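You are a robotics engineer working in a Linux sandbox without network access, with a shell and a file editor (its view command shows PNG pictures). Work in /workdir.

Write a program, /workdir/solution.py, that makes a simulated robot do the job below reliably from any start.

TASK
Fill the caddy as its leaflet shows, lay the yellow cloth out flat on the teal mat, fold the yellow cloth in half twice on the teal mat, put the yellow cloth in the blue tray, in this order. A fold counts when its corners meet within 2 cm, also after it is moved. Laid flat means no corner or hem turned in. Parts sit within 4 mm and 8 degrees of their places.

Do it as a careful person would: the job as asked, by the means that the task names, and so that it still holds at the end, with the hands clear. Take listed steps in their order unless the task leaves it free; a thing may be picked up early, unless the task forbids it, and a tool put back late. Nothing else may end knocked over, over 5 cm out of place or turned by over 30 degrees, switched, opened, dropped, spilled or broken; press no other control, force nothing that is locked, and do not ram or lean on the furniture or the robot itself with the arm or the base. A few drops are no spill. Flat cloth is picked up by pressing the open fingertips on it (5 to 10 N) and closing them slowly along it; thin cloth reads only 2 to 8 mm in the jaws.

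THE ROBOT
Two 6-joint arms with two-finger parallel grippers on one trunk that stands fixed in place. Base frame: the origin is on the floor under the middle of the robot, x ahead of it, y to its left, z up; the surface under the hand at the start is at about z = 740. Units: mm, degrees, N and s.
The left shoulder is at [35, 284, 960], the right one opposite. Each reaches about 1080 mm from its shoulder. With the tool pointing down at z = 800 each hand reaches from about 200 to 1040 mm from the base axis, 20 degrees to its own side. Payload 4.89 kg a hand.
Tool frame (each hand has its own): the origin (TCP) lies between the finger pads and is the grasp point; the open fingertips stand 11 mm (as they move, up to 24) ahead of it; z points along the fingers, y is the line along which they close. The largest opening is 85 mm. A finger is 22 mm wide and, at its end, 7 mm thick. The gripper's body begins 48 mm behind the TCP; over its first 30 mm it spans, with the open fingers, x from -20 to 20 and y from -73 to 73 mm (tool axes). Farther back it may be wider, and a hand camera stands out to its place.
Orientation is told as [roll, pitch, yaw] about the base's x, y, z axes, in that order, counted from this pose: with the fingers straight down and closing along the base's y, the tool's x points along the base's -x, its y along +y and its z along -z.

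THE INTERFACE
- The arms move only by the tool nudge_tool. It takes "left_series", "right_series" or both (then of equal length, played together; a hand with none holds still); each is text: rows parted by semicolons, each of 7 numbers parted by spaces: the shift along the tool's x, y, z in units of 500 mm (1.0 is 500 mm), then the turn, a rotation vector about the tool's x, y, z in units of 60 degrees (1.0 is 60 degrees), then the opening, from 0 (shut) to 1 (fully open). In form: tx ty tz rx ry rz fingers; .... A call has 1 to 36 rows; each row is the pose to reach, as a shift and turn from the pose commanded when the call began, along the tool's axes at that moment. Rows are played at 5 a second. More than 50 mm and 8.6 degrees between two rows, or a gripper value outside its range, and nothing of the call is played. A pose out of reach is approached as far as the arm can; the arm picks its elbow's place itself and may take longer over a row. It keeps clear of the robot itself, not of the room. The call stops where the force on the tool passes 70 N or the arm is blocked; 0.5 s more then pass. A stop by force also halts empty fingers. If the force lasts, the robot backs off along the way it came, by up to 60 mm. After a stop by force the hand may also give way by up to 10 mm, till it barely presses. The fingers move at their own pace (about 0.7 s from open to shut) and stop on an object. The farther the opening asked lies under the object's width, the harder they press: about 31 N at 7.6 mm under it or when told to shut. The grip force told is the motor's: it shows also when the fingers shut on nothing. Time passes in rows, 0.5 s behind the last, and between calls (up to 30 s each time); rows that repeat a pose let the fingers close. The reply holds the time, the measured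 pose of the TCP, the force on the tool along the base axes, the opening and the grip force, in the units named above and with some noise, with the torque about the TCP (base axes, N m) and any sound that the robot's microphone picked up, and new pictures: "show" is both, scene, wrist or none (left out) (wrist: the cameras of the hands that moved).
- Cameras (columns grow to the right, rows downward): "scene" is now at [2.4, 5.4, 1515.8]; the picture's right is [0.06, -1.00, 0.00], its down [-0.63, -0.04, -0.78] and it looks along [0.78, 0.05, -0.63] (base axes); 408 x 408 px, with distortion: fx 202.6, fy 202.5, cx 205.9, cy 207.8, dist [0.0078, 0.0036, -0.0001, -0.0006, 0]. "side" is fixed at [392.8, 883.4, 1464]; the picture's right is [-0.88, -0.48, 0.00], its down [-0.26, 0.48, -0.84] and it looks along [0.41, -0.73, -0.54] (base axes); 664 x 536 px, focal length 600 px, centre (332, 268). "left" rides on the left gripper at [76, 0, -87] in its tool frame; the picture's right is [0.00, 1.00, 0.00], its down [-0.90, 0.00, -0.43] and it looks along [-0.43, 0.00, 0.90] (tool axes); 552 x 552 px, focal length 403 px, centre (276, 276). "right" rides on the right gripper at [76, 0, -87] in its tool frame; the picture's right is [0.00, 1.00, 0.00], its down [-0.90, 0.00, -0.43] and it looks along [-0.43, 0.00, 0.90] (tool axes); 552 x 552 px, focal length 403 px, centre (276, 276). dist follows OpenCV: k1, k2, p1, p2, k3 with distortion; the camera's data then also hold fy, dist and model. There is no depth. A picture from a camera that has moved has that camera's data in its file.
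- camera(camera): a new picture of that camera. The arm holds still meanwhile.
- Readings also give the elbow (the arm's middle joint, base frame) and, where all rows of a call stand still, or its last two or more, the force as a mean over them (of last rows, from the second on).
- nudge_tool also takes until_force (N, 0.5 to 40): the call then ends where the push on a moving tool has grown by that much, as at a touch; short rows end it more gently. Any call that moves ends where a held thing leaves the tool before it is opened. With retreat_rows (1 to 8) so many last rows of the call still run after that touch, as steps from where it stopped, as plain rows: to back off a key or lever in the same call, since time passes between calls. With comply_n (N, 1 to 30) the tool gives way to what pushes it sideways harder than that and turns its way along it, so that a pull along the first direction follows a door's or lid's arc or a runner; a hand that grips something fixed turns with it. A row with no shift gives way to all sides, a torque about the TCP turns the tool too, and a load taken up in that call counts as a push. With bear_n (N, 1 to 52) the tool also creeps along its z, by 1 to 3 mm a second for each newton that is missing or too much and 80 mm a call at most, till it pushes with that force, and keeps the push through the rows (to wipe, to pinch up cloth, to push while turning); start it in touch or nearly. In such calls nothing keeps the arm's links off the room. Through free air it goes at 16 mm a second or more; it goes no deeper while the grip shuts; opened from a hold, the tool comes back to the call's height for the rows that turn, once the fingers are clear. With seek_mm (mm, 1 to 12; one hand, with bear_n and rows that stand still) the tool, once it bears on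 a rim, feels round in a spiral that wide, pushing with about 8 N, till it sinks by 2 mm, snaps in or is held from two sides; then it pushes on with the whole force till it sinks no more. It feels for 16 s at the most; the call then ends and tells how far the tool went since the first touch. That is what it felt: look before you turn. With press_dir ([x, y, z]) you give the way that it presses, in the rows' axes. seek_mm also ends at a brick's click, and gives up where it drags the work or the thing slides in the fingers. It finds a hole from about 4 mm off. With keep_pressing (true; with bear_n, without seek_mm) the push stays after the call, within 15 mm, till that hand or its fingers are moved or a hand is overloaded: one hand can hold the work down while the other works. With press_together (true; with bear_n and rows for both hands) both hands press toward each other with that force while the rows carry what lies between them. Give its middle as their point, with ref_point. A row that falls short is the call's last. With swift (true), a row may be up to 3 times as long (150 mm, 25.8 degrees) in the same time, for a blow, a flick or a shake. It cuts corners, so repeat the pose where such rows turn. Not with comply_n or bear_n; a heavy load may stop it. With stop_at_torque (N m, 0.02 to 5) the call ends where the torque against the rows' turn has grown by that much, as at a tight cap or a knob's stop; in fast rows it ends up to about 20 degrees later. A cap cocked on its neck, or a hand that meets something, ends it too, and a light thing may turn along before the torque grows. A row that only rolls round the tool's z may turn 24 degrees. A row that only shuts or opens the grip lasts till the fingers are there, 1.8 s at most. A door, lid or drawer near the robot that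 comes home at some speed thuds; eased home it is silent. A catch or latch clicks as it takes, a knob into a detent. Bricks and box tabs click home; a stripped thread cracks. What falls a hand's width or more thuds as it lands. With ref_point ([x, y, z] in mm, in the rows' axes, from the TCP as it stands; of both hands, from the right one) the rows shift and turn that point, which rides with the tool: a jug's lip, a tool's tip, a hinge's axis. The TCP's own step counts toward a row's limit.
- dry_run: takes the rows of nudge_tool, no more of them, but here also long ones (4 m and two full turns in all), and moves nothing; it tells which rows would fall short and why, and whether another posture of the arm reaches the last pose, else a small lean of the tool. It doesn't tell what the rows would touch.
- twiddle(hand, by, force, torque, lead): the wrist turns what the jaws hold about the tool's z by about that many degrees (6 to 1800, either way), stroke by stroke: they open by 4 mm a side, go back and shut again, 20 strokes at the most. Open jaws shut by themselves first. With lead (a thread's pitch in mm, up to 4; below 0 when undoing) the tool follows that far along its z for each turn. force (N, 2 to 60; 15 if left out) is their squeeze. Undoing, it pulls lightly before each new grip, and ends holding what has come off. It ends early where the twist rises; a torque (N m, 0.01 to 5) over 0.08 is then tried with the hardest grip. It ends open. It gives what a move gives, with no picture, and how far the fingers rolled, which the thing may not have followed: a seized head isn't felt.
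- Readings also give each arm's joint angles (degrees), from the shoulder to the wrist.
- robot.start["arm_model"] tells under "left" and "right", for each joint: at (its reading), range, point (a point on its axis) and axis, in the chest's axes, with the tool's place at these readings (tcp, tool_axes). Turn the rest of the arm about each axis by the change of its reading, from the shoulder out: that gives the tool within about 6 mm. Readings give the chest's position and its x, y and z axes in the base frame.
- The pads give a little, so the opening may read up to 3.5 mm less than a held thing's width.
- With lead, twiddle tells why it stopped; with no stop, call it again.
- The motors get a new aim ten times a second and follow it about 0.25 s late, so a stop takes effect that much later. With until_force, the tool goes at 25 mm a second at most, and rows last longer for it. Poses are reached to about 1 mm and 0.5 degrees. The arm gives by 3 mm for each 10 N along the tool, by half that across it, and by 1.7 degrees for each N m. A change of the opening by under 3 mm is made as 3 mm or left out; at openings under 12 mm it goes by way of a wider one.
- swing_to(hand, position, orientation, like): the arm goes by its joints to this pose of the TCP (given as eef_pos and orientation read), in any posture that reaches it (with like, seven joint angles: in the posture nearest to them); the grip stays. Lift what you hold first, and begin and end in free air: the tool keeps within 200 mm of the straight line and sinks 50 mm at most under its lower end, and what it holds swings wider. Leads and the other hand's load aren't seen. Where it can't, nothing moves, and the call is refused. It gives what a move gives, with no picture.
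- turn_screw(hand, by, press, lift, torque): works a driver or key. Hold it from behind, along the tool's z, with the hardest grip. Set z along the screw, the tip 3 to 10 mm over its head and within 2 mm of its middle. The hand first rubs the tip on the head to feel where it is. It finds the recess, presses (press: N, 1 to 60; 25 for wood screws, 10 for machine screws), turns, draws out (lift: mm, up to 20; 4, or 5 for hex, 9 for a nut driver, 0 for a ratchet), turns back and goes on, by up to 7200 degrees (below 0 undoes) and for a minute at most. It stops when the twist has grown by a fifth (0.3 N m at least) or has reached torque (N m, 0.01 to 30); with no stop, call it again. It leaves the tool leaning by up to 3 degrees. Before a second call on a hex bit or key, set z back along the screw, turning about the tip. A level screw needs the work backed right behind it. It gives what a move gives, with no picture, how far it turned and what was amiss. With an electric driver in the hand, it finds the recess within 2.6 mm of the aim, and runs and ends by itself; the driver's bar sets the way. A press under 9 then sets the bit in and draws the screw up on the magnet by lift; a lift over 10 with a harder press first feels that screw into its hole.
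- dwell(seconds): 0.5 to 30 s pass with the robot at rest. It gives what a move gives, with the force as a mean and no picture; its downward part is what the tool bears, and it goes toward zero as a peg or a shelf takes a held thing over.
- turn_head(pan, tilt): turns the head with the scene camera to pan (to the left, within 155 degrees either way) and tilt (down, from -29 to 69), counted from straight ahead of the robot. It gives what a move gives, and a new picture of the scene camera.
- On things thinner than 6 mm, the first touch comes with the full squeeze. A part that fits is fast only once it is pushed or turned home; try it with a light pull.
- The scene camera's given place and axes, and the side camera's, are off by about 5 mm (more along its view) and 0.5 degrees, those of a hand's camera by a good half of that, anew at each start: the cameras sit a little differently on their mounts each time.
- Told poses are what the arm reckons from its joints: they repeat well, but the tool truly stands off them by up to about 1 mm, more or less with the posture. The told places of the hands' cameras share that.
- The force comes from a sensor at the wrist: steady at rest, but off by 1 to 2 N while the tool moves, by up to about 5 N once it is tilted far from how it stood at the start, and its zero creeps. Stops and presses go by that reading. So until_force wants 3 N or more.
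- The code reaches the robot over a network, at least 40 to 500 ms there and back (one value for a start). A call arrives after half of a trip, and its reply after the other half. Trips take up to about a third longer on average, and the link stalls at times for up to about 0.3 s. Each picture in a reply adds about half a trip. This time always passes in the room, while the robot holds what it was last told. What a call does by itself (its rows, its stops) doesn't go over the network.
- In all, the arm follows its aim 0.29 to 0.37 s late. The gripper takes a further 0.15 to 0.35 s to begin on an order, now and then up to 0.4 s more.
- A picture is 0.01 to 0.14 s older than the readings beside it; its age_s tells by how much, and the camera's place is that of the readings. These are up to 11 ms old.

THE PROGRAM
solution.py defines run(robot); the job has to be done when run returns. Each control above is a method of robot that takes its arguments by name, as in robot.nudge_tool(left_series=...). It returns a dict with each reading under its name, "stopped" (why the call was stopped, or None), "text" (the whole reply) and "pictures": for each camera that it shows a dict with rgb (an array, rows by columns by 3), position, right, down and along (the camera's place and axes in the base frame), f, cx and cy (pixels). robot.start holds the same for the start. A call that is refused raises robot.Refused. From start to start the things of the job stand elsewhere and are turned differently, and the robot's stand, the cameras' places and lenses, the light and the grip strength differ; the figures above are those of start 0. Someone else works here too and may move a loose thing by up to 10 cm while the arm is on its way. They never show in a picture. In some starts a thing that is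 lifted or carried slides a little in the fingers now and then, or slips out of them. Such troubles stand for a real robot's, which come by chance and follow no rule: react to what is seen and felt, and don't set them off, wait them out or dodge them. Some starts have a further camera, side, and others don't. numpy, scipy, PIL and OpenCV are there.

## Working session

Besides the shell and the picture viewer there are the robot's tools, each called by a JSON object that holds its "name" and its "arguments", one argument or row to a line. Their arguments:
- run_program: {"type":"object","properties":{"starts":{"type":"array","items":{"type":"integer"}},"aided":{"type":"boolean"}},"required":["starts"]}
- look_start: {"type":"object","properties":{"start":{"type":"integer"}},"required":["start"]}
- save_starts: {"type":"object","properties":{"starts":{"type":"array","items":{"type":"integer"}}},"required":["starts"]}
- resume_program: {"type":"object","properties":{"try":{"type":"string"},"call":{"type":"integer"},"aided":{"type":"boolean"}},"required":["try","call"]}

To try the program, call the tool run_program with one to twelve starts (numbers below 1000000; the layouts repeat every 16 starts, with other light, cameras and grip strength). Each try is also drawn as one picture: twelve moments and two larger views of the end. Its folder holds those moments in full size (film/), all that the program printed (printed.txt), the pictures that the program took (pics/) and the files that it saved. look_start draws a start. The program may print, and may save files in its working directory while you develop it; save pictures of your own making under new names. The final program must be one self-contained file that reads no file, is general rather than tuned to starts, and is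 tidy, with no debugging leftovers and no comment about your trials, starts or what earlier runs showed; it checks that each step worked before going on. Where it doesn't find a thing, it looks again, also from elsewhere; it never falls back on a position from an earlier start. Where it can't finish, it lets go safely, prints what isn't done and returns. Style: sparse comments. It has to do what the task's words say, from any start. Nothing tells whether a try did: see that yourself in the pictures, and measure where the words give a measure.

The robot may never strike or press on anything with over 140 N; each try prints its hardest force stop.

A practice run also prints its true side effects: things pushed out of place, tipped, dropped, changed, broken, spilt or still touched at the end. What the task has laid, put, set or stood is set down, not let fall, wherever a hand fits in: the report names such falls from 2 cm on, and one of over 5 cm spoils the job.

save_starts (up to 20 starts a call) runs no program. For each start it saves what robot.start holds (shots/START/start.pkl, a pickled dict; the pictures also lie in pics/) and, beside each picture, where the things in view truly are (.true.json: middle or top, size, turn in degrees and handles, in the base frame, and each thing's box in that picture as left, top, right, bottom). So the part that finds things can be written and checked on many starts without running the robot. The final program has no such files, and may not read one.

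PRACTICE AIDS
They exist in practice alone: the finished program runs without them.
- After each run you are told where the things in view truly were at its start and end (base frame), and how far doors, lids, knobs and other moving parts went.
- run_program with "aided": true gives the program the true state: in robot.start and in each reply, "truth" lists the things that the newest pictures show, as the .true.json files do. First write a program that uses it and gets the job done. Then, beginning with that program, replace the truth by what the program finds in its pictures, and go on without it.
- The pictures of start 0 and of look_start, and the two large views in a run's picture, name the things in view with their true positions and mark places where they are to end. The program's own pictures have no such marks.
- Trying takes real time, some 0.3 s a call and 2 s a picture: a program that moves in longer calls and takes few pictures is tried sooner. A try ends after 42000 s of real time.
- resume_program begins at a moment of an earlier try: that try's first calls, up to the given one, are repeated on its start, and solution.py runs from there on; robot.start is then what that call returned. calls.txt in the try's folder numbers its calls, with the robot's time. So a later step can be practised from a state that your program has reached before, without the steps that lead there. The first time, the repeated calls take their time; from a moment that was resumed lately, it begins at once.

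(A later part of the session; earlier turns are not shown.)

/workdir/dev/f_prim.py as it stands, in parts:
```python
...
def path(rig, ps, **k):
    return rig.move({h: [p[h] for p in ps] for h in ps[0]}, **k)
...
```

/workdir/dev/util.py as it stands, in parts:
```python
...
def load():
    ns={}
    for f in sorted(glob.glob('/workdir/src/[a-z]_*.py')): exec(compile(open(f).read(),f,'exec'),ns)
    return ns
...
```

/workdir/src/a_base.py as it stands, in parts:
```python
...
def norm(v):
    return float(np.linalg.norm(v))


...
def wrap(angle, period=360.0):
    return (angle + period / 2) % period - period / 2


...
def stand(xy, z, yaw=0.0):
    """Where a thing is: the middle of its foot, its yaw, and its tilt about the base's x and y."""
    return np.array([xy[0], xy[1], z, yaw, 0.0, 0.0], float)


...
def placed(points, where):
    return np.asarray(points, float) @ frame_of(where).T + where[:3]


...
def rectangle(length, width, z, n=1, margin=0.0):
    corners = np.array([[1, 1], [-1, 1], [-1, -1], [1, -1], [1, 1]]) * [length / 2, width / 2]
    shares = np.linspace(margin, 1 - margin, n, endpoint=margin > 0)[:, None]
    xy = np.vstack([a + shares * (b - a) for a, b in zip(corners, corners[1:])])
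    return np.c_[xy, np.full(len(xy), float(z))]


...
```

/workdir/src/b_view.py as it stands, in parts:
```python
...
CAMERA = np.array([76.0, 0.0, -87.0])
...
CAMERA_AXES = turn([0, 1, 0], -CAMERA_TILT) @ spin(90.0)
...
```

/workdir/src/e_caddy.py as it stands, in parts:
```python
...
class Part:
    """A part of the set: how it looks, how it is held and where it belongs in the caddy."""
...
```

View /workdir/out/m.png

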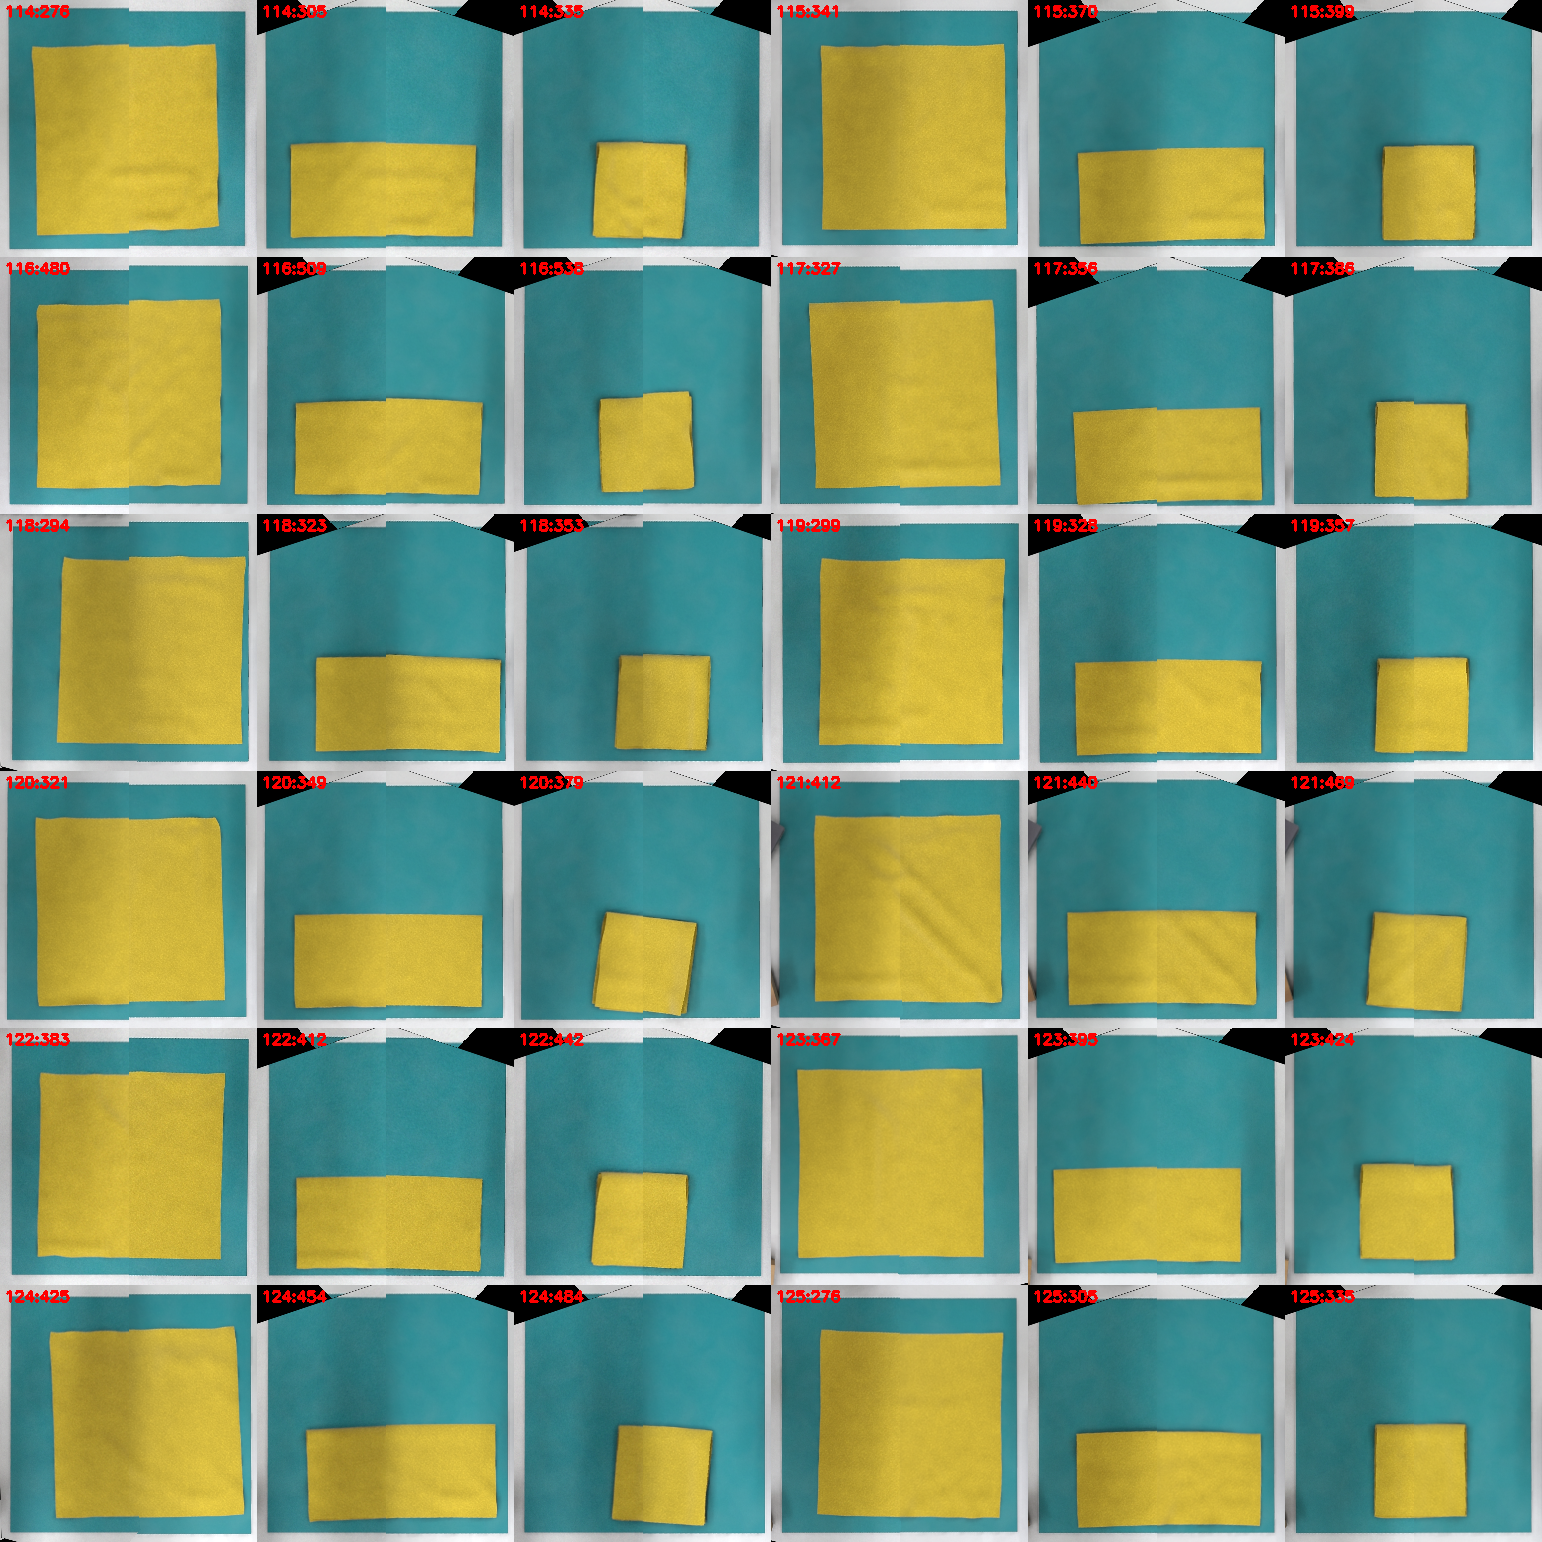

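```bash
cd /workdir/dev; python3 - <<'E'
from util import *
N=load(); globals().update(N)
# caddy xy yaw | mould xy yaw | pink cup, pot, rod | white cup, pot, rod | cloth corners
D={114:"872 392 -68 829 374 -68 882 479 796 454 910 433 940 335 860 294 927 388 800 -408 800 -405 798 -406 797 -406",
115:"857 603 168 867 649 168 924 546 950 631 869 550 772 578 783 667 822 559 800 -254 799 -254 796 -257 798 -256",
116:"876 397 -30 853 356 -30 830 472 778 400 881 451 965 393 927 312 922 428 798 -264 789 -261 799 -262 800 -266",
117:"894 521 104 940 533 103 872 435 960 450 851 486 834 586 919 616 839 532 798 -305 799 -304 795 -306 797 -307",
118:"906 602 -97 860 607 -97 957 674 870 693 958 620 939 519 849 522 953 572 798 -211 798 -213 799 -211 803 -210",
119:"879 517 165 891 561 165 944 456 974 541 889 462 793 496 808 585 843 475 800 -308 797 -309 800 -307 804 -303",
120:"869 429 25 889 388 25 781 434 811 350 826 464 922 500 967 423 870 485 794 -365 787 -369 797 -360 792 -361",
121:"871 410 151 893 452 151 919 337 969 410 868 355 782 411 818 493 825 378 798 -309 794 -312 796 -311 798 -310",
122:"911 379 -98 865 385 -98 963 450 876 470 964 396 943 297 854 300 958 349 795 -420 793 -421 794 -422 798 -418",
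123:"874 144 143 901 182 143 911 64 970 130 863 89 787 157 833 233 824 118 796 -462 800 -469 803 -470 798 -466",
124:"889 602 113 933 621 113 881 514 965 542 851 561 820 657 898 700 833 605 801 -211 794 -213 798 -210 802 -209",
125:"886 447 -160 871 491 -160 974 434 951 520 926 408 827 382 789 463 881 392 798 -310 800 -307 801 -307 796 -310"}
P=[Part('mould','purple')]+[Part(k,c) for c in('pink','white') for k in('cup','pot','rod')]
for s,t in D.items():
    v=np.array(t.split(),float); c=stand(v[:2],740,v[2]); xy=np.vstack([v[3:5],v[6:18].reshape(6,2)]); K=v[18:].reshape(4,2)
    ps=sorted(glob.glob(f'/workdir/runs/086_start{s}/pics/*.json'),key=lambda p:int(p.split('/')[-1].split('_')[0]))
    seq=''
    for p in ps:
        if '/000_' in p: continue
        J=json.load(open(p)); C=np.column_stack([J[k] for k in('right','down','along')]); T=C@CAMERA_AXES.T; q=np.array(J['position'])-T@CAMERA
        ch='l' if 'left' in p else 'r' if 'right' in p else 's'; seq+=ch.upper() if q[2]>905 else ch
    print(s,'seat',round(max(norm(placed(p.seat,c)[:2]-a) for p,a in zip(P,xy)),1),abs(wrap(v[5]-v[2])),'corners',round(np.linalg.norm(K[:,None]-K,axis=2).max()),len(seq),seq[10:])
E
```

```text
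114 seat 1.1 0.0 corners 4 68 LlllllllllllllllLLLLLLLRRRLLLRRRLLRLRLRLRlrLRLRlRLRLRLRRRR
115 seat 1.4 0.0 corners 5 81 LLLLLLLLllllllllllllllLLLLLLLRRRLLLRRRRLLLRRRLLRLRLRLRlrLRLRlrLRLRLRRRR
116 seat 1.5 0.0 corners 12 111 LLLLLLLLLLLLLLLLLllllllllllllLLLLlLLlllllLLLLLLLRRRRRRRRRLLLRRRLLLRRRLLLRRRLLRLRLRLRlrLRLRLrLRLRLRRRR
117 seat 1.2 1.0 corners 4 75 LlllllllllllllllLLLLLLLRRRLLLRRRRLLLRRRLLRLRLRLRlrLRLRLrLRLRLRRRR
118 seat 1.0 0.0 corners 6 71 LlllllllllllllllLLLLLLLRRRLLLRRRLLLRLRLRLRLRlrLRLRLRLRLRLRRRR
119 seat 1.4 0.0 corners 9 71 LlllllllllllllllLLLLLLLRRRLLLRRRLLLRLRLRLRLRlrLRLRLrLRLRLRRRR
120 seat 1.6 0.0 corners 13 75 LlllllllllllllllLLLLLLLRRRLLRRRLLRLRLRLRLRLRLRLRlrLRLRlrLRLRLRRRR
121 seat 1.6 0.0 corners 5 82 LlllllllllllllllLLLLLLLRRRLLLRRRLLLRRLLLRRRLLLRLRLRLRLRlrLRLRLrLRLRLRRRR
122 seat 1.7 0.0 corners 6 94 LlLLLLLLLlLLLLLLLllllllllllllllLLLLLLLLLLLLLLLRRRLLLRRRLLLRLRLRLRLRlrLRLRLRLRLRLRRRR
123 seat 1.4 0.0 corners 11 81 LrrllllllllllllrlllLLLLLLLRRRRRLLLRRRLLRLRLRLRLRLRLRLRLRlrLRLRLRLRRRRRR
124 seat 1.5 0.0 corners 9 89 LllllllllllllllllllllllLLLLLLLRRrLLLRRRRLLLRRRRLLLRRRLLRLRLRLRlrLRLRLrLRLRLRRRR
125 seat 1.3 0.0 corners 6 68 LlllllllllllllllLLLLLLLRRRLLLRRRLLRLRLRLRlrLRLRLrLRLRLRRRR
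```

```bash
cd /workdir && cmp solution.py dev/old/clean_086.py && echo same && python3 -m py_compile solution.py && wc -l solution.py && grep -nE "open\(|pickle|imwrite|truth|\.json" solution.py; for s in 114 115 116 117 118 119 120 121 122 123 124 125; do d=runs/086_start$s; echo "$s pics=$(ls $d/pics/*.png 2>/dev/null | wc -l) calls=$(wc -l < $d/calls.txt) printed=$(wc -c < $d/printed.txt)"; done; ls runs/086_start116; head -30 runs/086_start116/calls.txt
```

```text
same
2310 solution.py
114 pics=72 calls=328 printed=0
115 pics=85 calls=391 printed=0
116 pics=115 calls=524 printed=0
117 pics=79 calls=378 printed=0
118 pics=75 calls=348 printed=0
119 pics=75 calls=352 printed=0
120 pics=79 calls=371 printed=0
121 pics=86 calls=457 printed=0
122 pics=98 calls=430 printed=0
123 pics=85 calls=409 printed=0
124 pics=93 calls=472 printed=0
125 pics=72 calls=329 printed=0
calls.txt
film
film.png
pics
printed.txt
solution.py
1 2.7 s nudge_tool
2 4.9 s nudge_tool
3 5.0 s camera
4 7.4 s nudge_tool
5 7.5 s camera
6 11.2 s nudge_tool
7 11.3 s camera
8 15.0 s nudge_tool
9 15.1 s camera
10 20.4 s nudge_tool
11 24.4 s nudge_tool
12 24.5 s camera
13 28.8 s nudge_tool
14 32.6 s nudge_tool
15 32.7 s camera
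16 37.1 s nudge_tool
17 37.4 s camera
18 42.7 s nudge_tool
19 46.4 s nudge_tool
20 46.5 s camera
21 50.6 s nudge_tool
22 50.7 s camera
23 54.7 s nudge_tool
24 54.8 s camera
25 56.9 s nudge_tool
26 59.7 s nudge_tool
27 59.9 s camera
28 63.2 s nudge_tool
29 63.3 s camera
30 64.8 s nudge_tool
```

```bash
cd /workdir && for s in 115 116 122 124; do echo "== $s"; ls runs/086_start$s/pics/*.png | xargs -n1 basename | sed 's/.png//' | tr '\n' ' '; echo; done
```

```text
== 115
000_left 000_right 000_scene 000_side 004_left 006_left 009_left 011_left 015_left 019_right 022_right 026_right 029_right 031_right 035_left 038_left 040_left 043_left 047_left 050_left 052_left 055_left 058_left 066_left 072_left 074_left 082_left 088_left 090_left 098_left 103_left 112_left 117_left 120_left 127_left 132_left 135_left 142_left 147_left 150_left 156_left 162_left 164_left 168_right 170_right 172_right 186_left 193_left 201_left 215_right 219_right 229_right 236_right 247_left 251_left 259_left 277_right 285_right 294_right 308_left 315_left 316_right 323_left 324_right 341_left 342_right 350_left 351_right 362_left 363_right 370_left 371_right 379_left 380_right 392_left 393_right 399_left 400_right 411_left 412_right 419_left 420_right 432_right 439_right 442_right 
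== 116
000_left 000_right 000_scene 000_side 003_left 006_left 009_left 011_left 015_left 019_right 022_right 026_right 029_right 031_right 035_left 038_left 040_left 042_left 045_left 049_left 053_left 056_left 058_left 062_left 065_left 067_left 070_left 074_left 076_left 079_left 081_left 084_left 091_left 097_left 099_left 106_left 112_left 115_left 122_left 127_left 136_left 140_left 144_left 152_left 154_left 157_left 160_left 163_left 165_left 167_left 175_left 181_left 183_left 190_left 195_left 197_left 204_left 209_left 212_left 218_left 224_left 226_left 229_right 231_right 234_right 247_right 249_right 251_right 254_right 257_right 259_right 273_left 280_left 289_left 303_right 306_right 314_right 328_left 338_left 346_left 364_right 370_right 377_right 388_left 391_left 400_left 416_right 425_right 433_right 447_left 453_left 454_right 462_left 463_right 480_left 481_right 489_left 490_right 501_left 502_right 509_left 510_right 518_left 519_right 531_left 532_right 538_left 539_right 549_left 550_right 558_left 559_right 570_right 577_right 579_right 
== 122
000_left 000_right 000_scene 000_side 004_left 006_left 009_left 011_left 015_left 019_right 022_right 026_right 029_right 031_right 035_left 038_left 050_left 052_left 055_left 059_left 062_left 064_left 067_left 078_left 085_left 088_left 090_left 094_left 096_left 099_left 101_left 112_left 118_left 120_left 128_left 133_left 136_left 143_left 148_left 151_left 158_left 163_left 165_left 172_left 178_left 180_left 187_left 192_left 195_left 205_left 207_left 209_left 211_left 214_left 217_left 219_left 221_left 229_left 235_left 237_left 240_right 242_right 244_right 260_left 267_left 274_left 288_right 291_right 301_right 315_left 324_left 332_left 349_right 356_left 357_right 365_left 366_right 383_left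 384_right 392_left 393_right 404_left 405_right 412_left 413_right 422_left 423_right 435_left 436_right 442_left 443_right 454_left 455_right 462_left 463_right 475_right 482_right 484_right 
== 124
000_left 000_right 000_scene 000_side 004_left 006_left 009_left 011_left 015_left 019_right 022_right 026_right 029_right 031_right 035_left 038_left 046_left 052_left 055_left 063_left 069_left 071_left 079_left 085_left 087_left 095_left 100_left 103_left 110_left 114_left 119_left 123_left 128_left 132_left 139_left 146_left 152_left 154_left 161_left 167_left 169_left 176_left 181_left 183_left 187_right 189_right 191_right 206_left 213_left 222_left 236_right 240_right 250_right 257_right 268_left 271_left 281_left 299_right 307_right 314_right 321_right 332_left 335_left 344_left 361_right 369_right 378_right 391_left 398_left 399_right 407_left 408_right 425_left 426_right 435_left 436_right 447_left 448_right 454_left 455_right 464_left 465_right 476_left 477_right 484_left 485_right 495_left 496_right 504_left 505_right 516_right 524_right 526_right 
```

```bash
cd /workdir && cat > /tmp/sheet.py <<'E'
import sys,glob,os
from PIL import Image,ImageDraw
s,a,b=sys.argv[1],int(sys.argv[2]),int(sys.argv[3])
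fs=[f for f in sorted(glob.glob(f'runs/086_start{s}/pics/*.png')) if a<=int(os.path.basename(f)[:3])<=b]
n=8;w=236
im=Image.new('RGB',(n*w,((len(fs)+n-1)//n)*w))
d=ImageDraw.Draw(im)
for i,f in enumerate(fs):
    im.paste(Image.open(f).convert('RGB').resize((w,w)),(i%n*w,i//n*w))
    d.rectangle((i%n*w,i//n*w,i%n*w+62,i//n*w+12),fill='black');d.text((i%n*w+2,i//n*w),os.path.basename(f)[:-4],fill='white')
im.save(f'/tmp/sheet_{s}.png')
E
python3 /tmp/sheet.py 116 35 260; python3 /tmp/sheet.py 122 35 244; python3 /tmp/sheet.py 124 35 191; python3 /tmp/sheet.py 115 4 90
```

```text
(no output)
```

View /tmp/sheet_116.png

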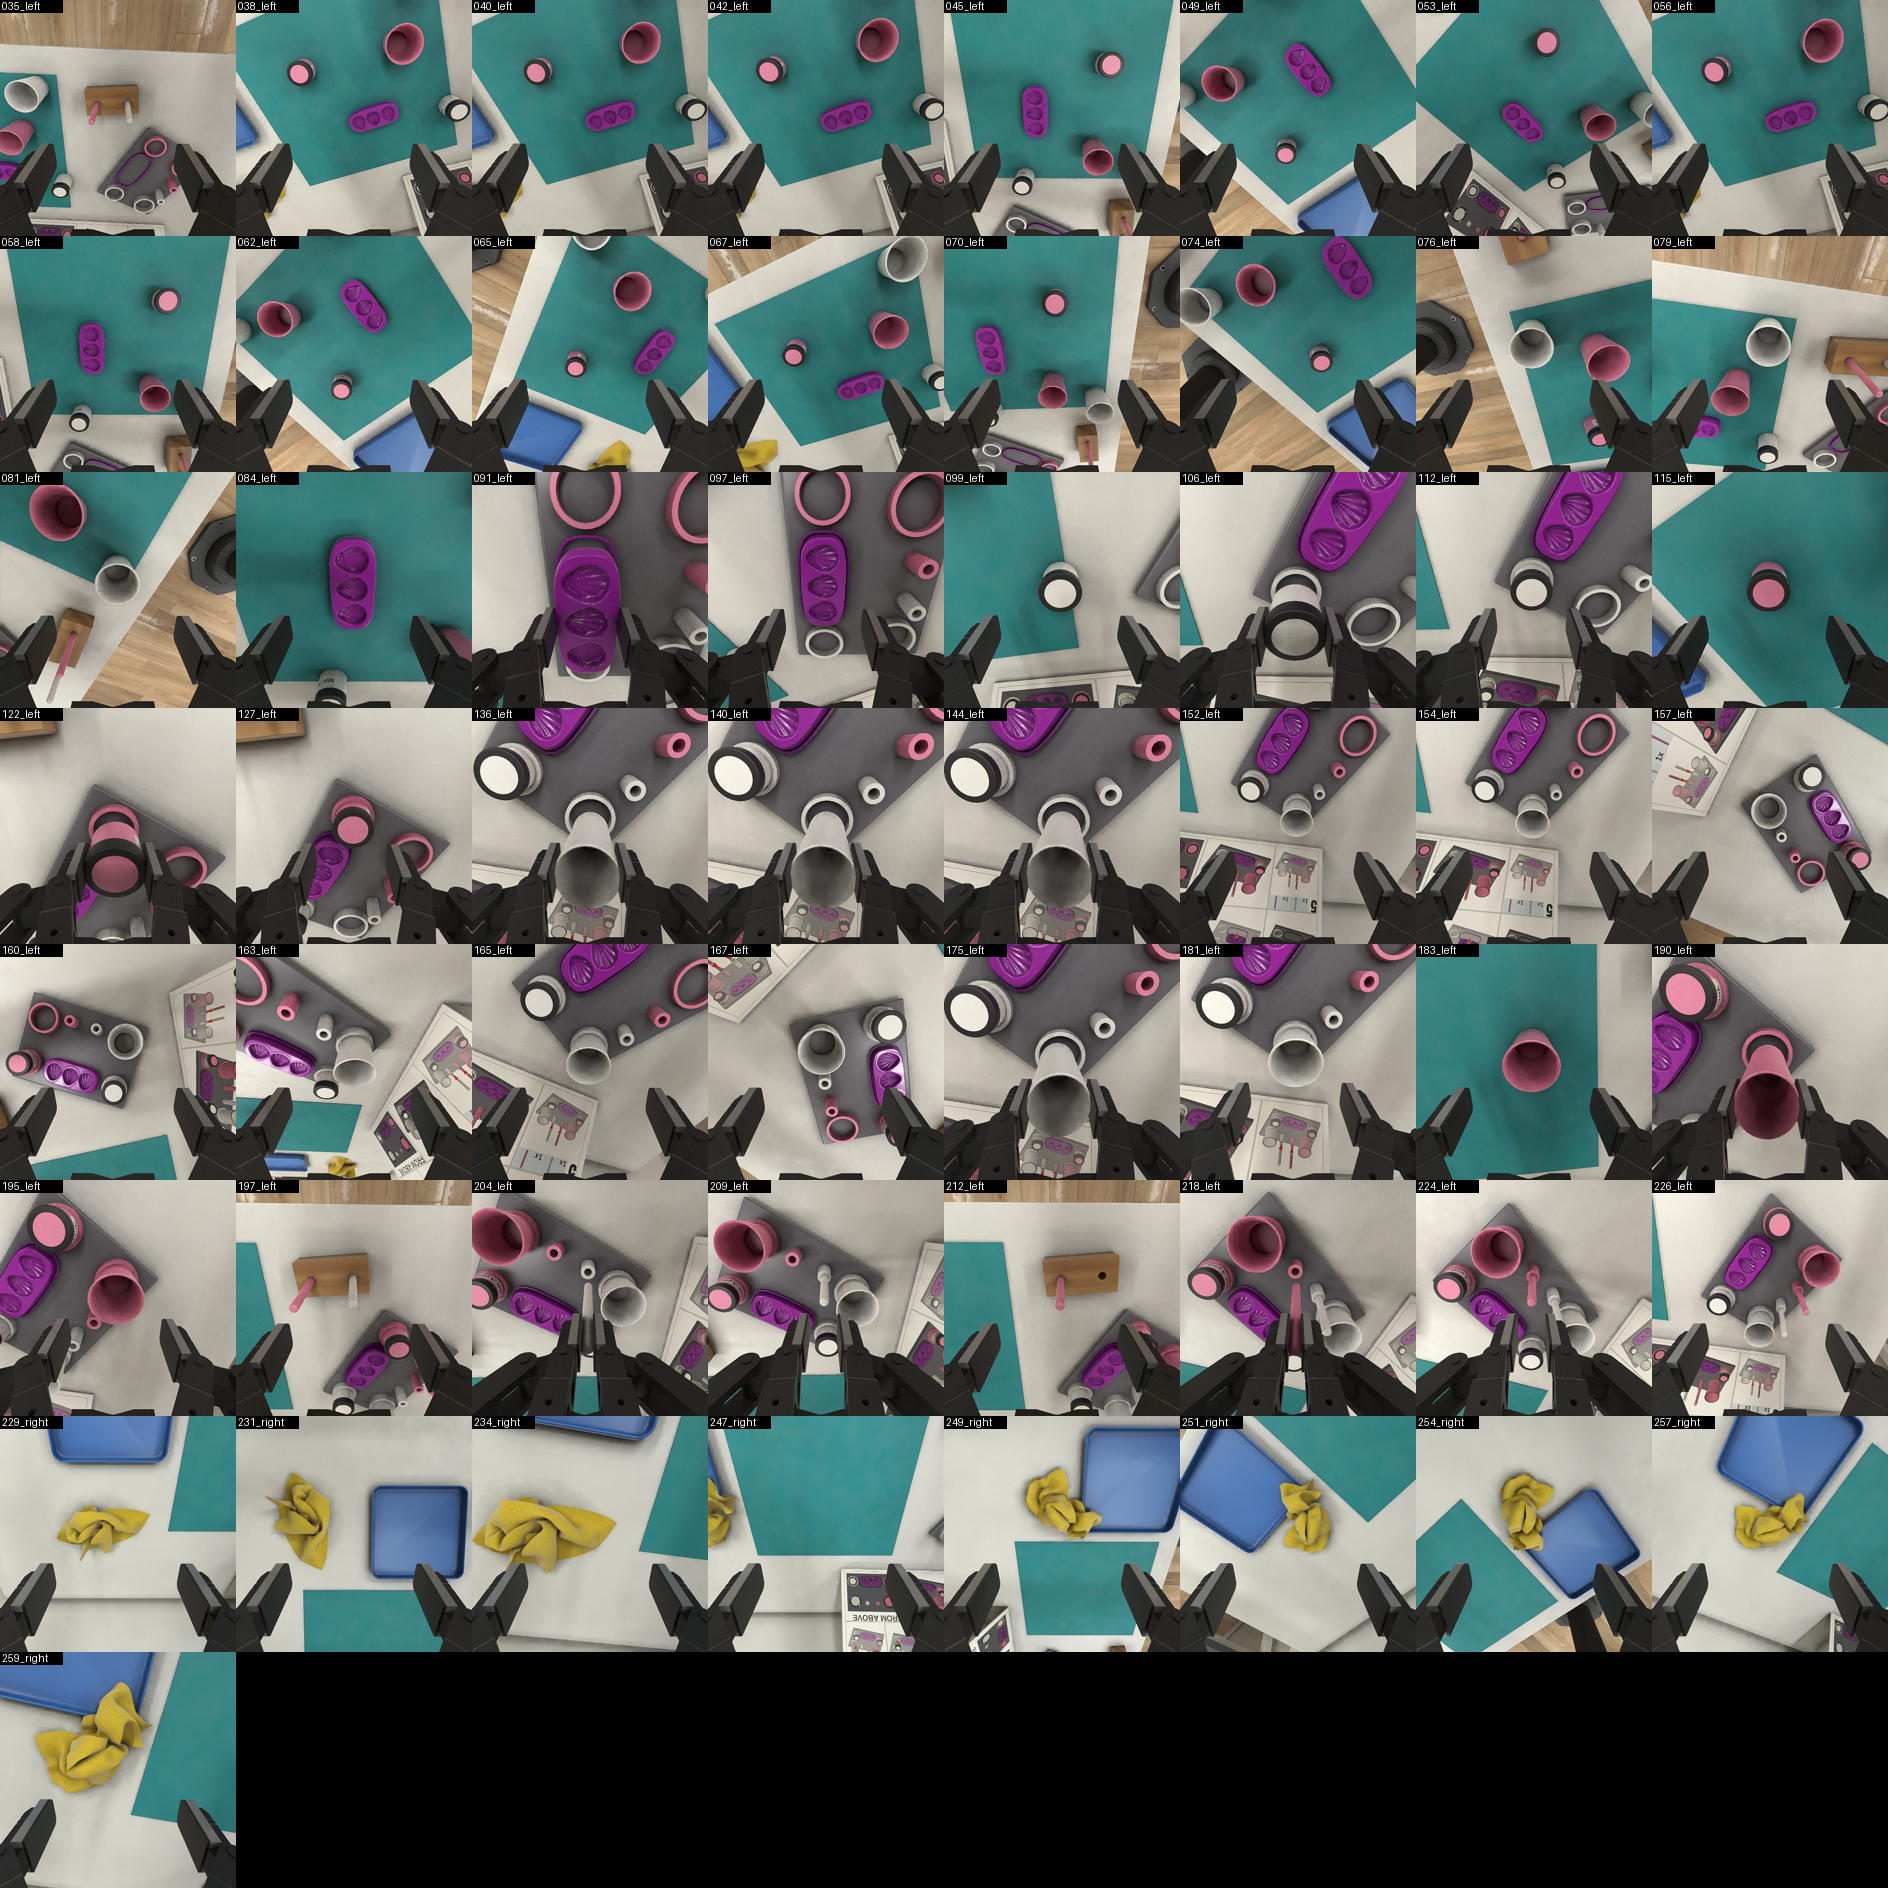

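View /tmp/sheet_122.png

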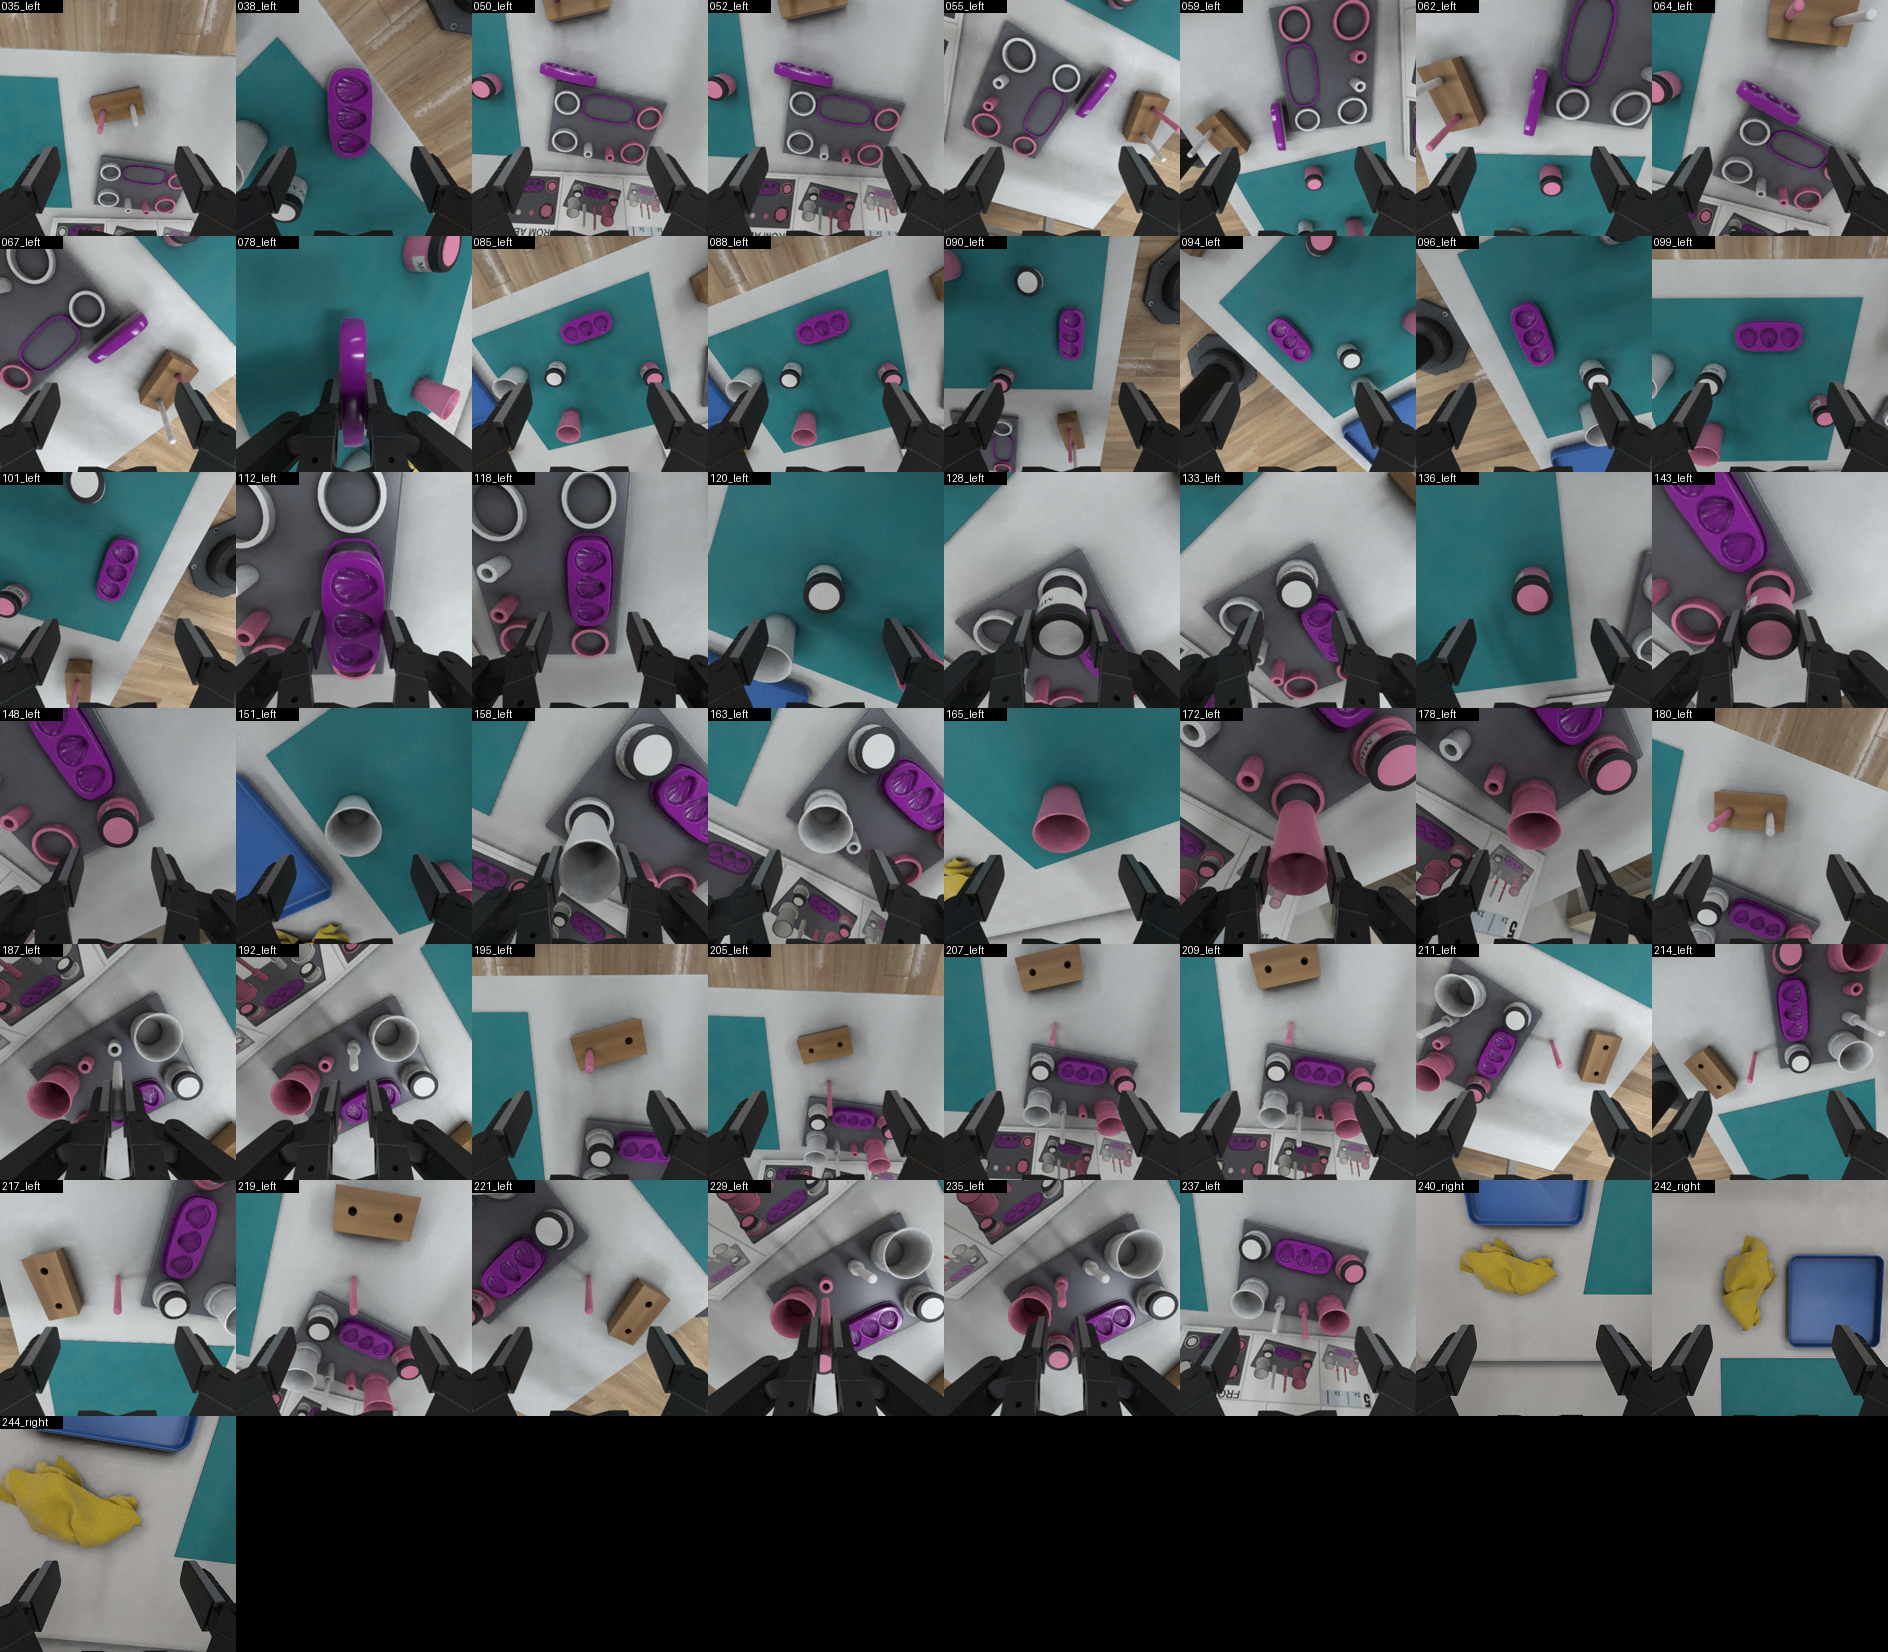

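View /tmp/sheet_124.png

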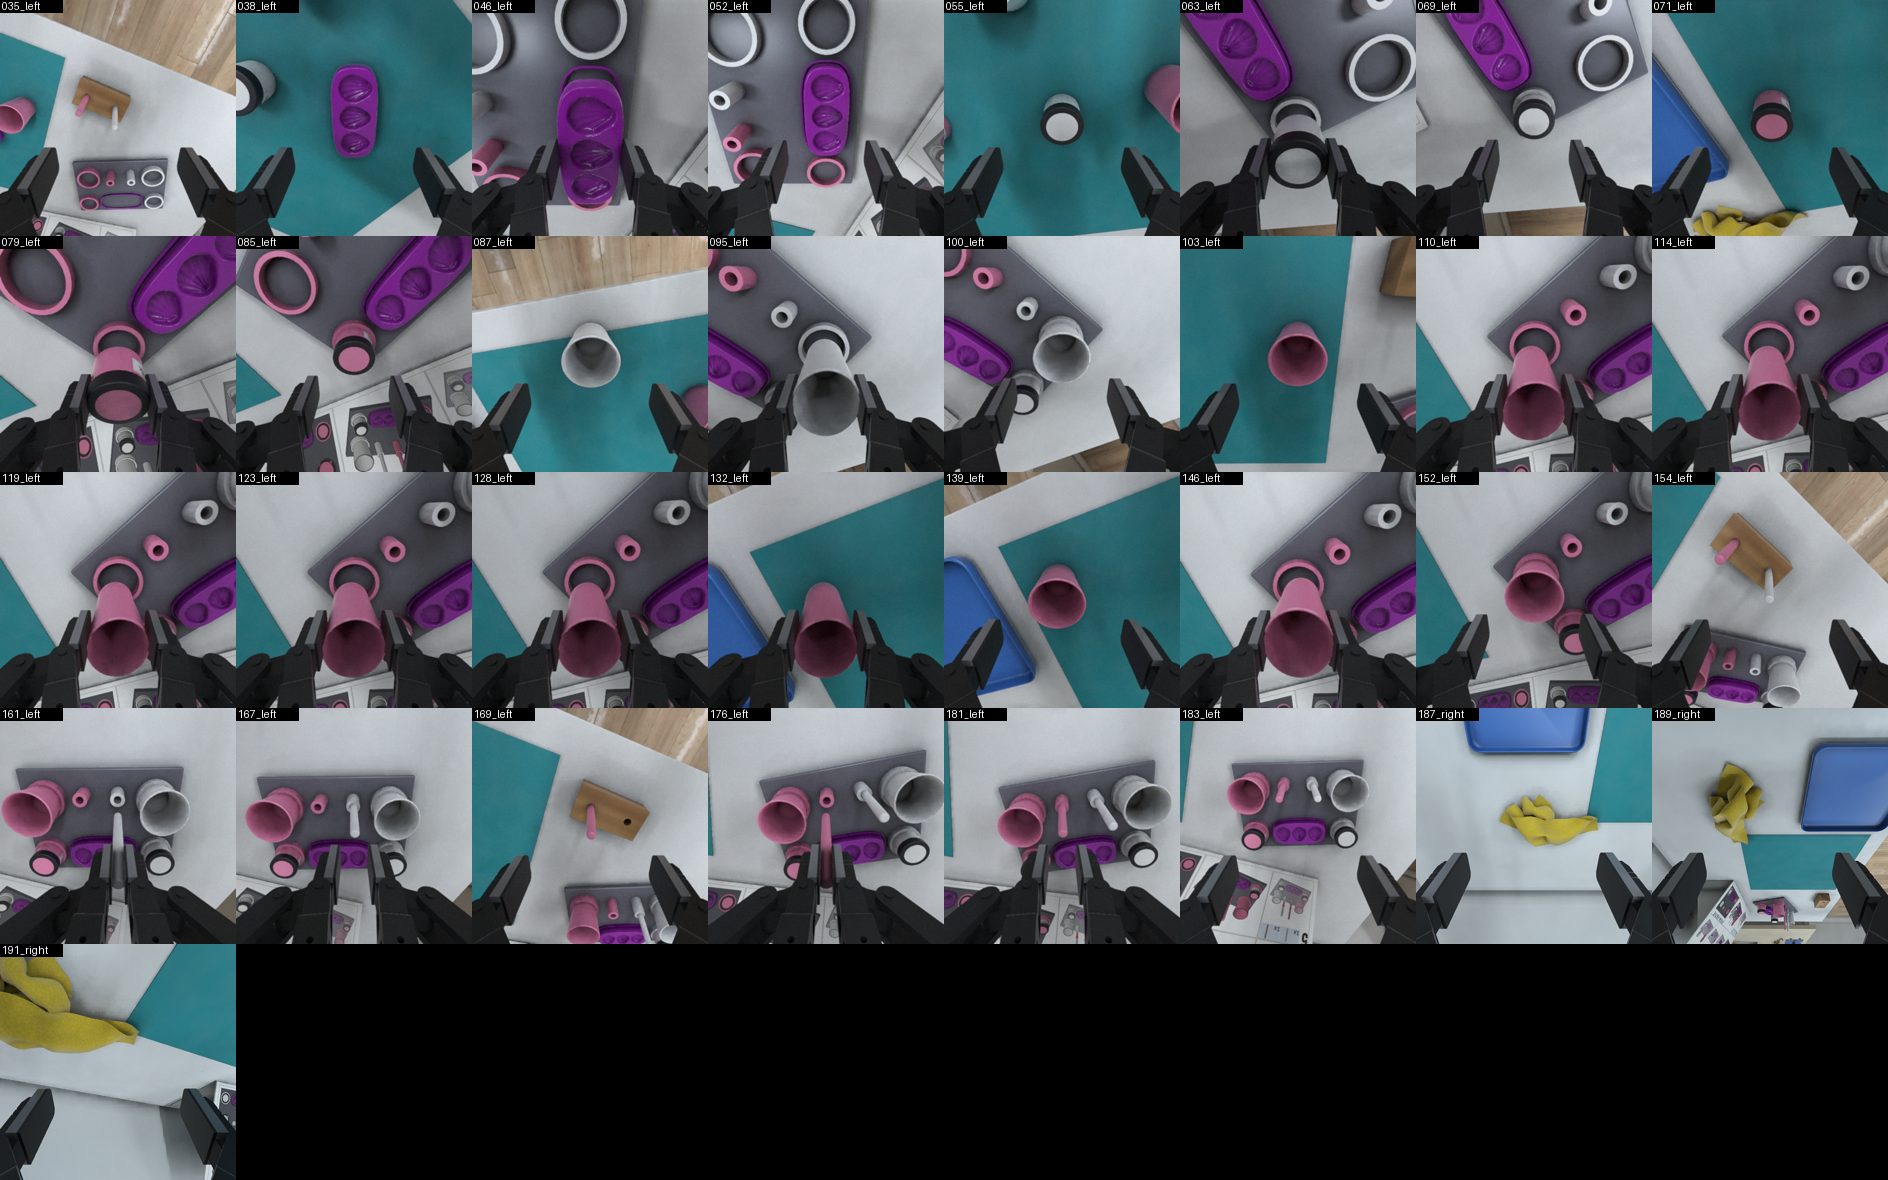

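```bash
cd /workdir && cat > /tmp/sheet2.py <<'E'
import sys,glob,os
from PIL import Image,ImageDraw
fs=[]
for s in sys.argv[2:]:
    al=sorted(glob.glob(f'runs/086_start{s}/pics/*.png'))
    k=next(i for i,f in enumerate(al) if int(os.path.basename(f)[:3])>100 and 'right' in f)
    fs+=[(s,f) for f in al[k:-19]]
n=11;w=176
im=Image.new('RGB',(n*w,((len(fs)+n-1)//n)*w))
d=ImageDraw.Draw(im)
for i,(s,f) in enumerate(fs):
    im.paste(Image.open(f).convert('RGB').resize((w,w)),(i%n*w,i//n*w))
    d.rectangle((i%n*w,i//n*w,i%n*w+84,i//n*w+12),fill='black');d.text((i%n*w+2,i//n*w),s+' '+os.path.basename(f)[:-4],fill='white')
im.save(sys.argv[1])
E
python3 /tmp/sheet2.py /tmp/cl_a.png 115 116 117 121; python3 /tmp/sheet2.py /tmp/cl_b.png 120 122 123 124
```

```text
(no output)
```

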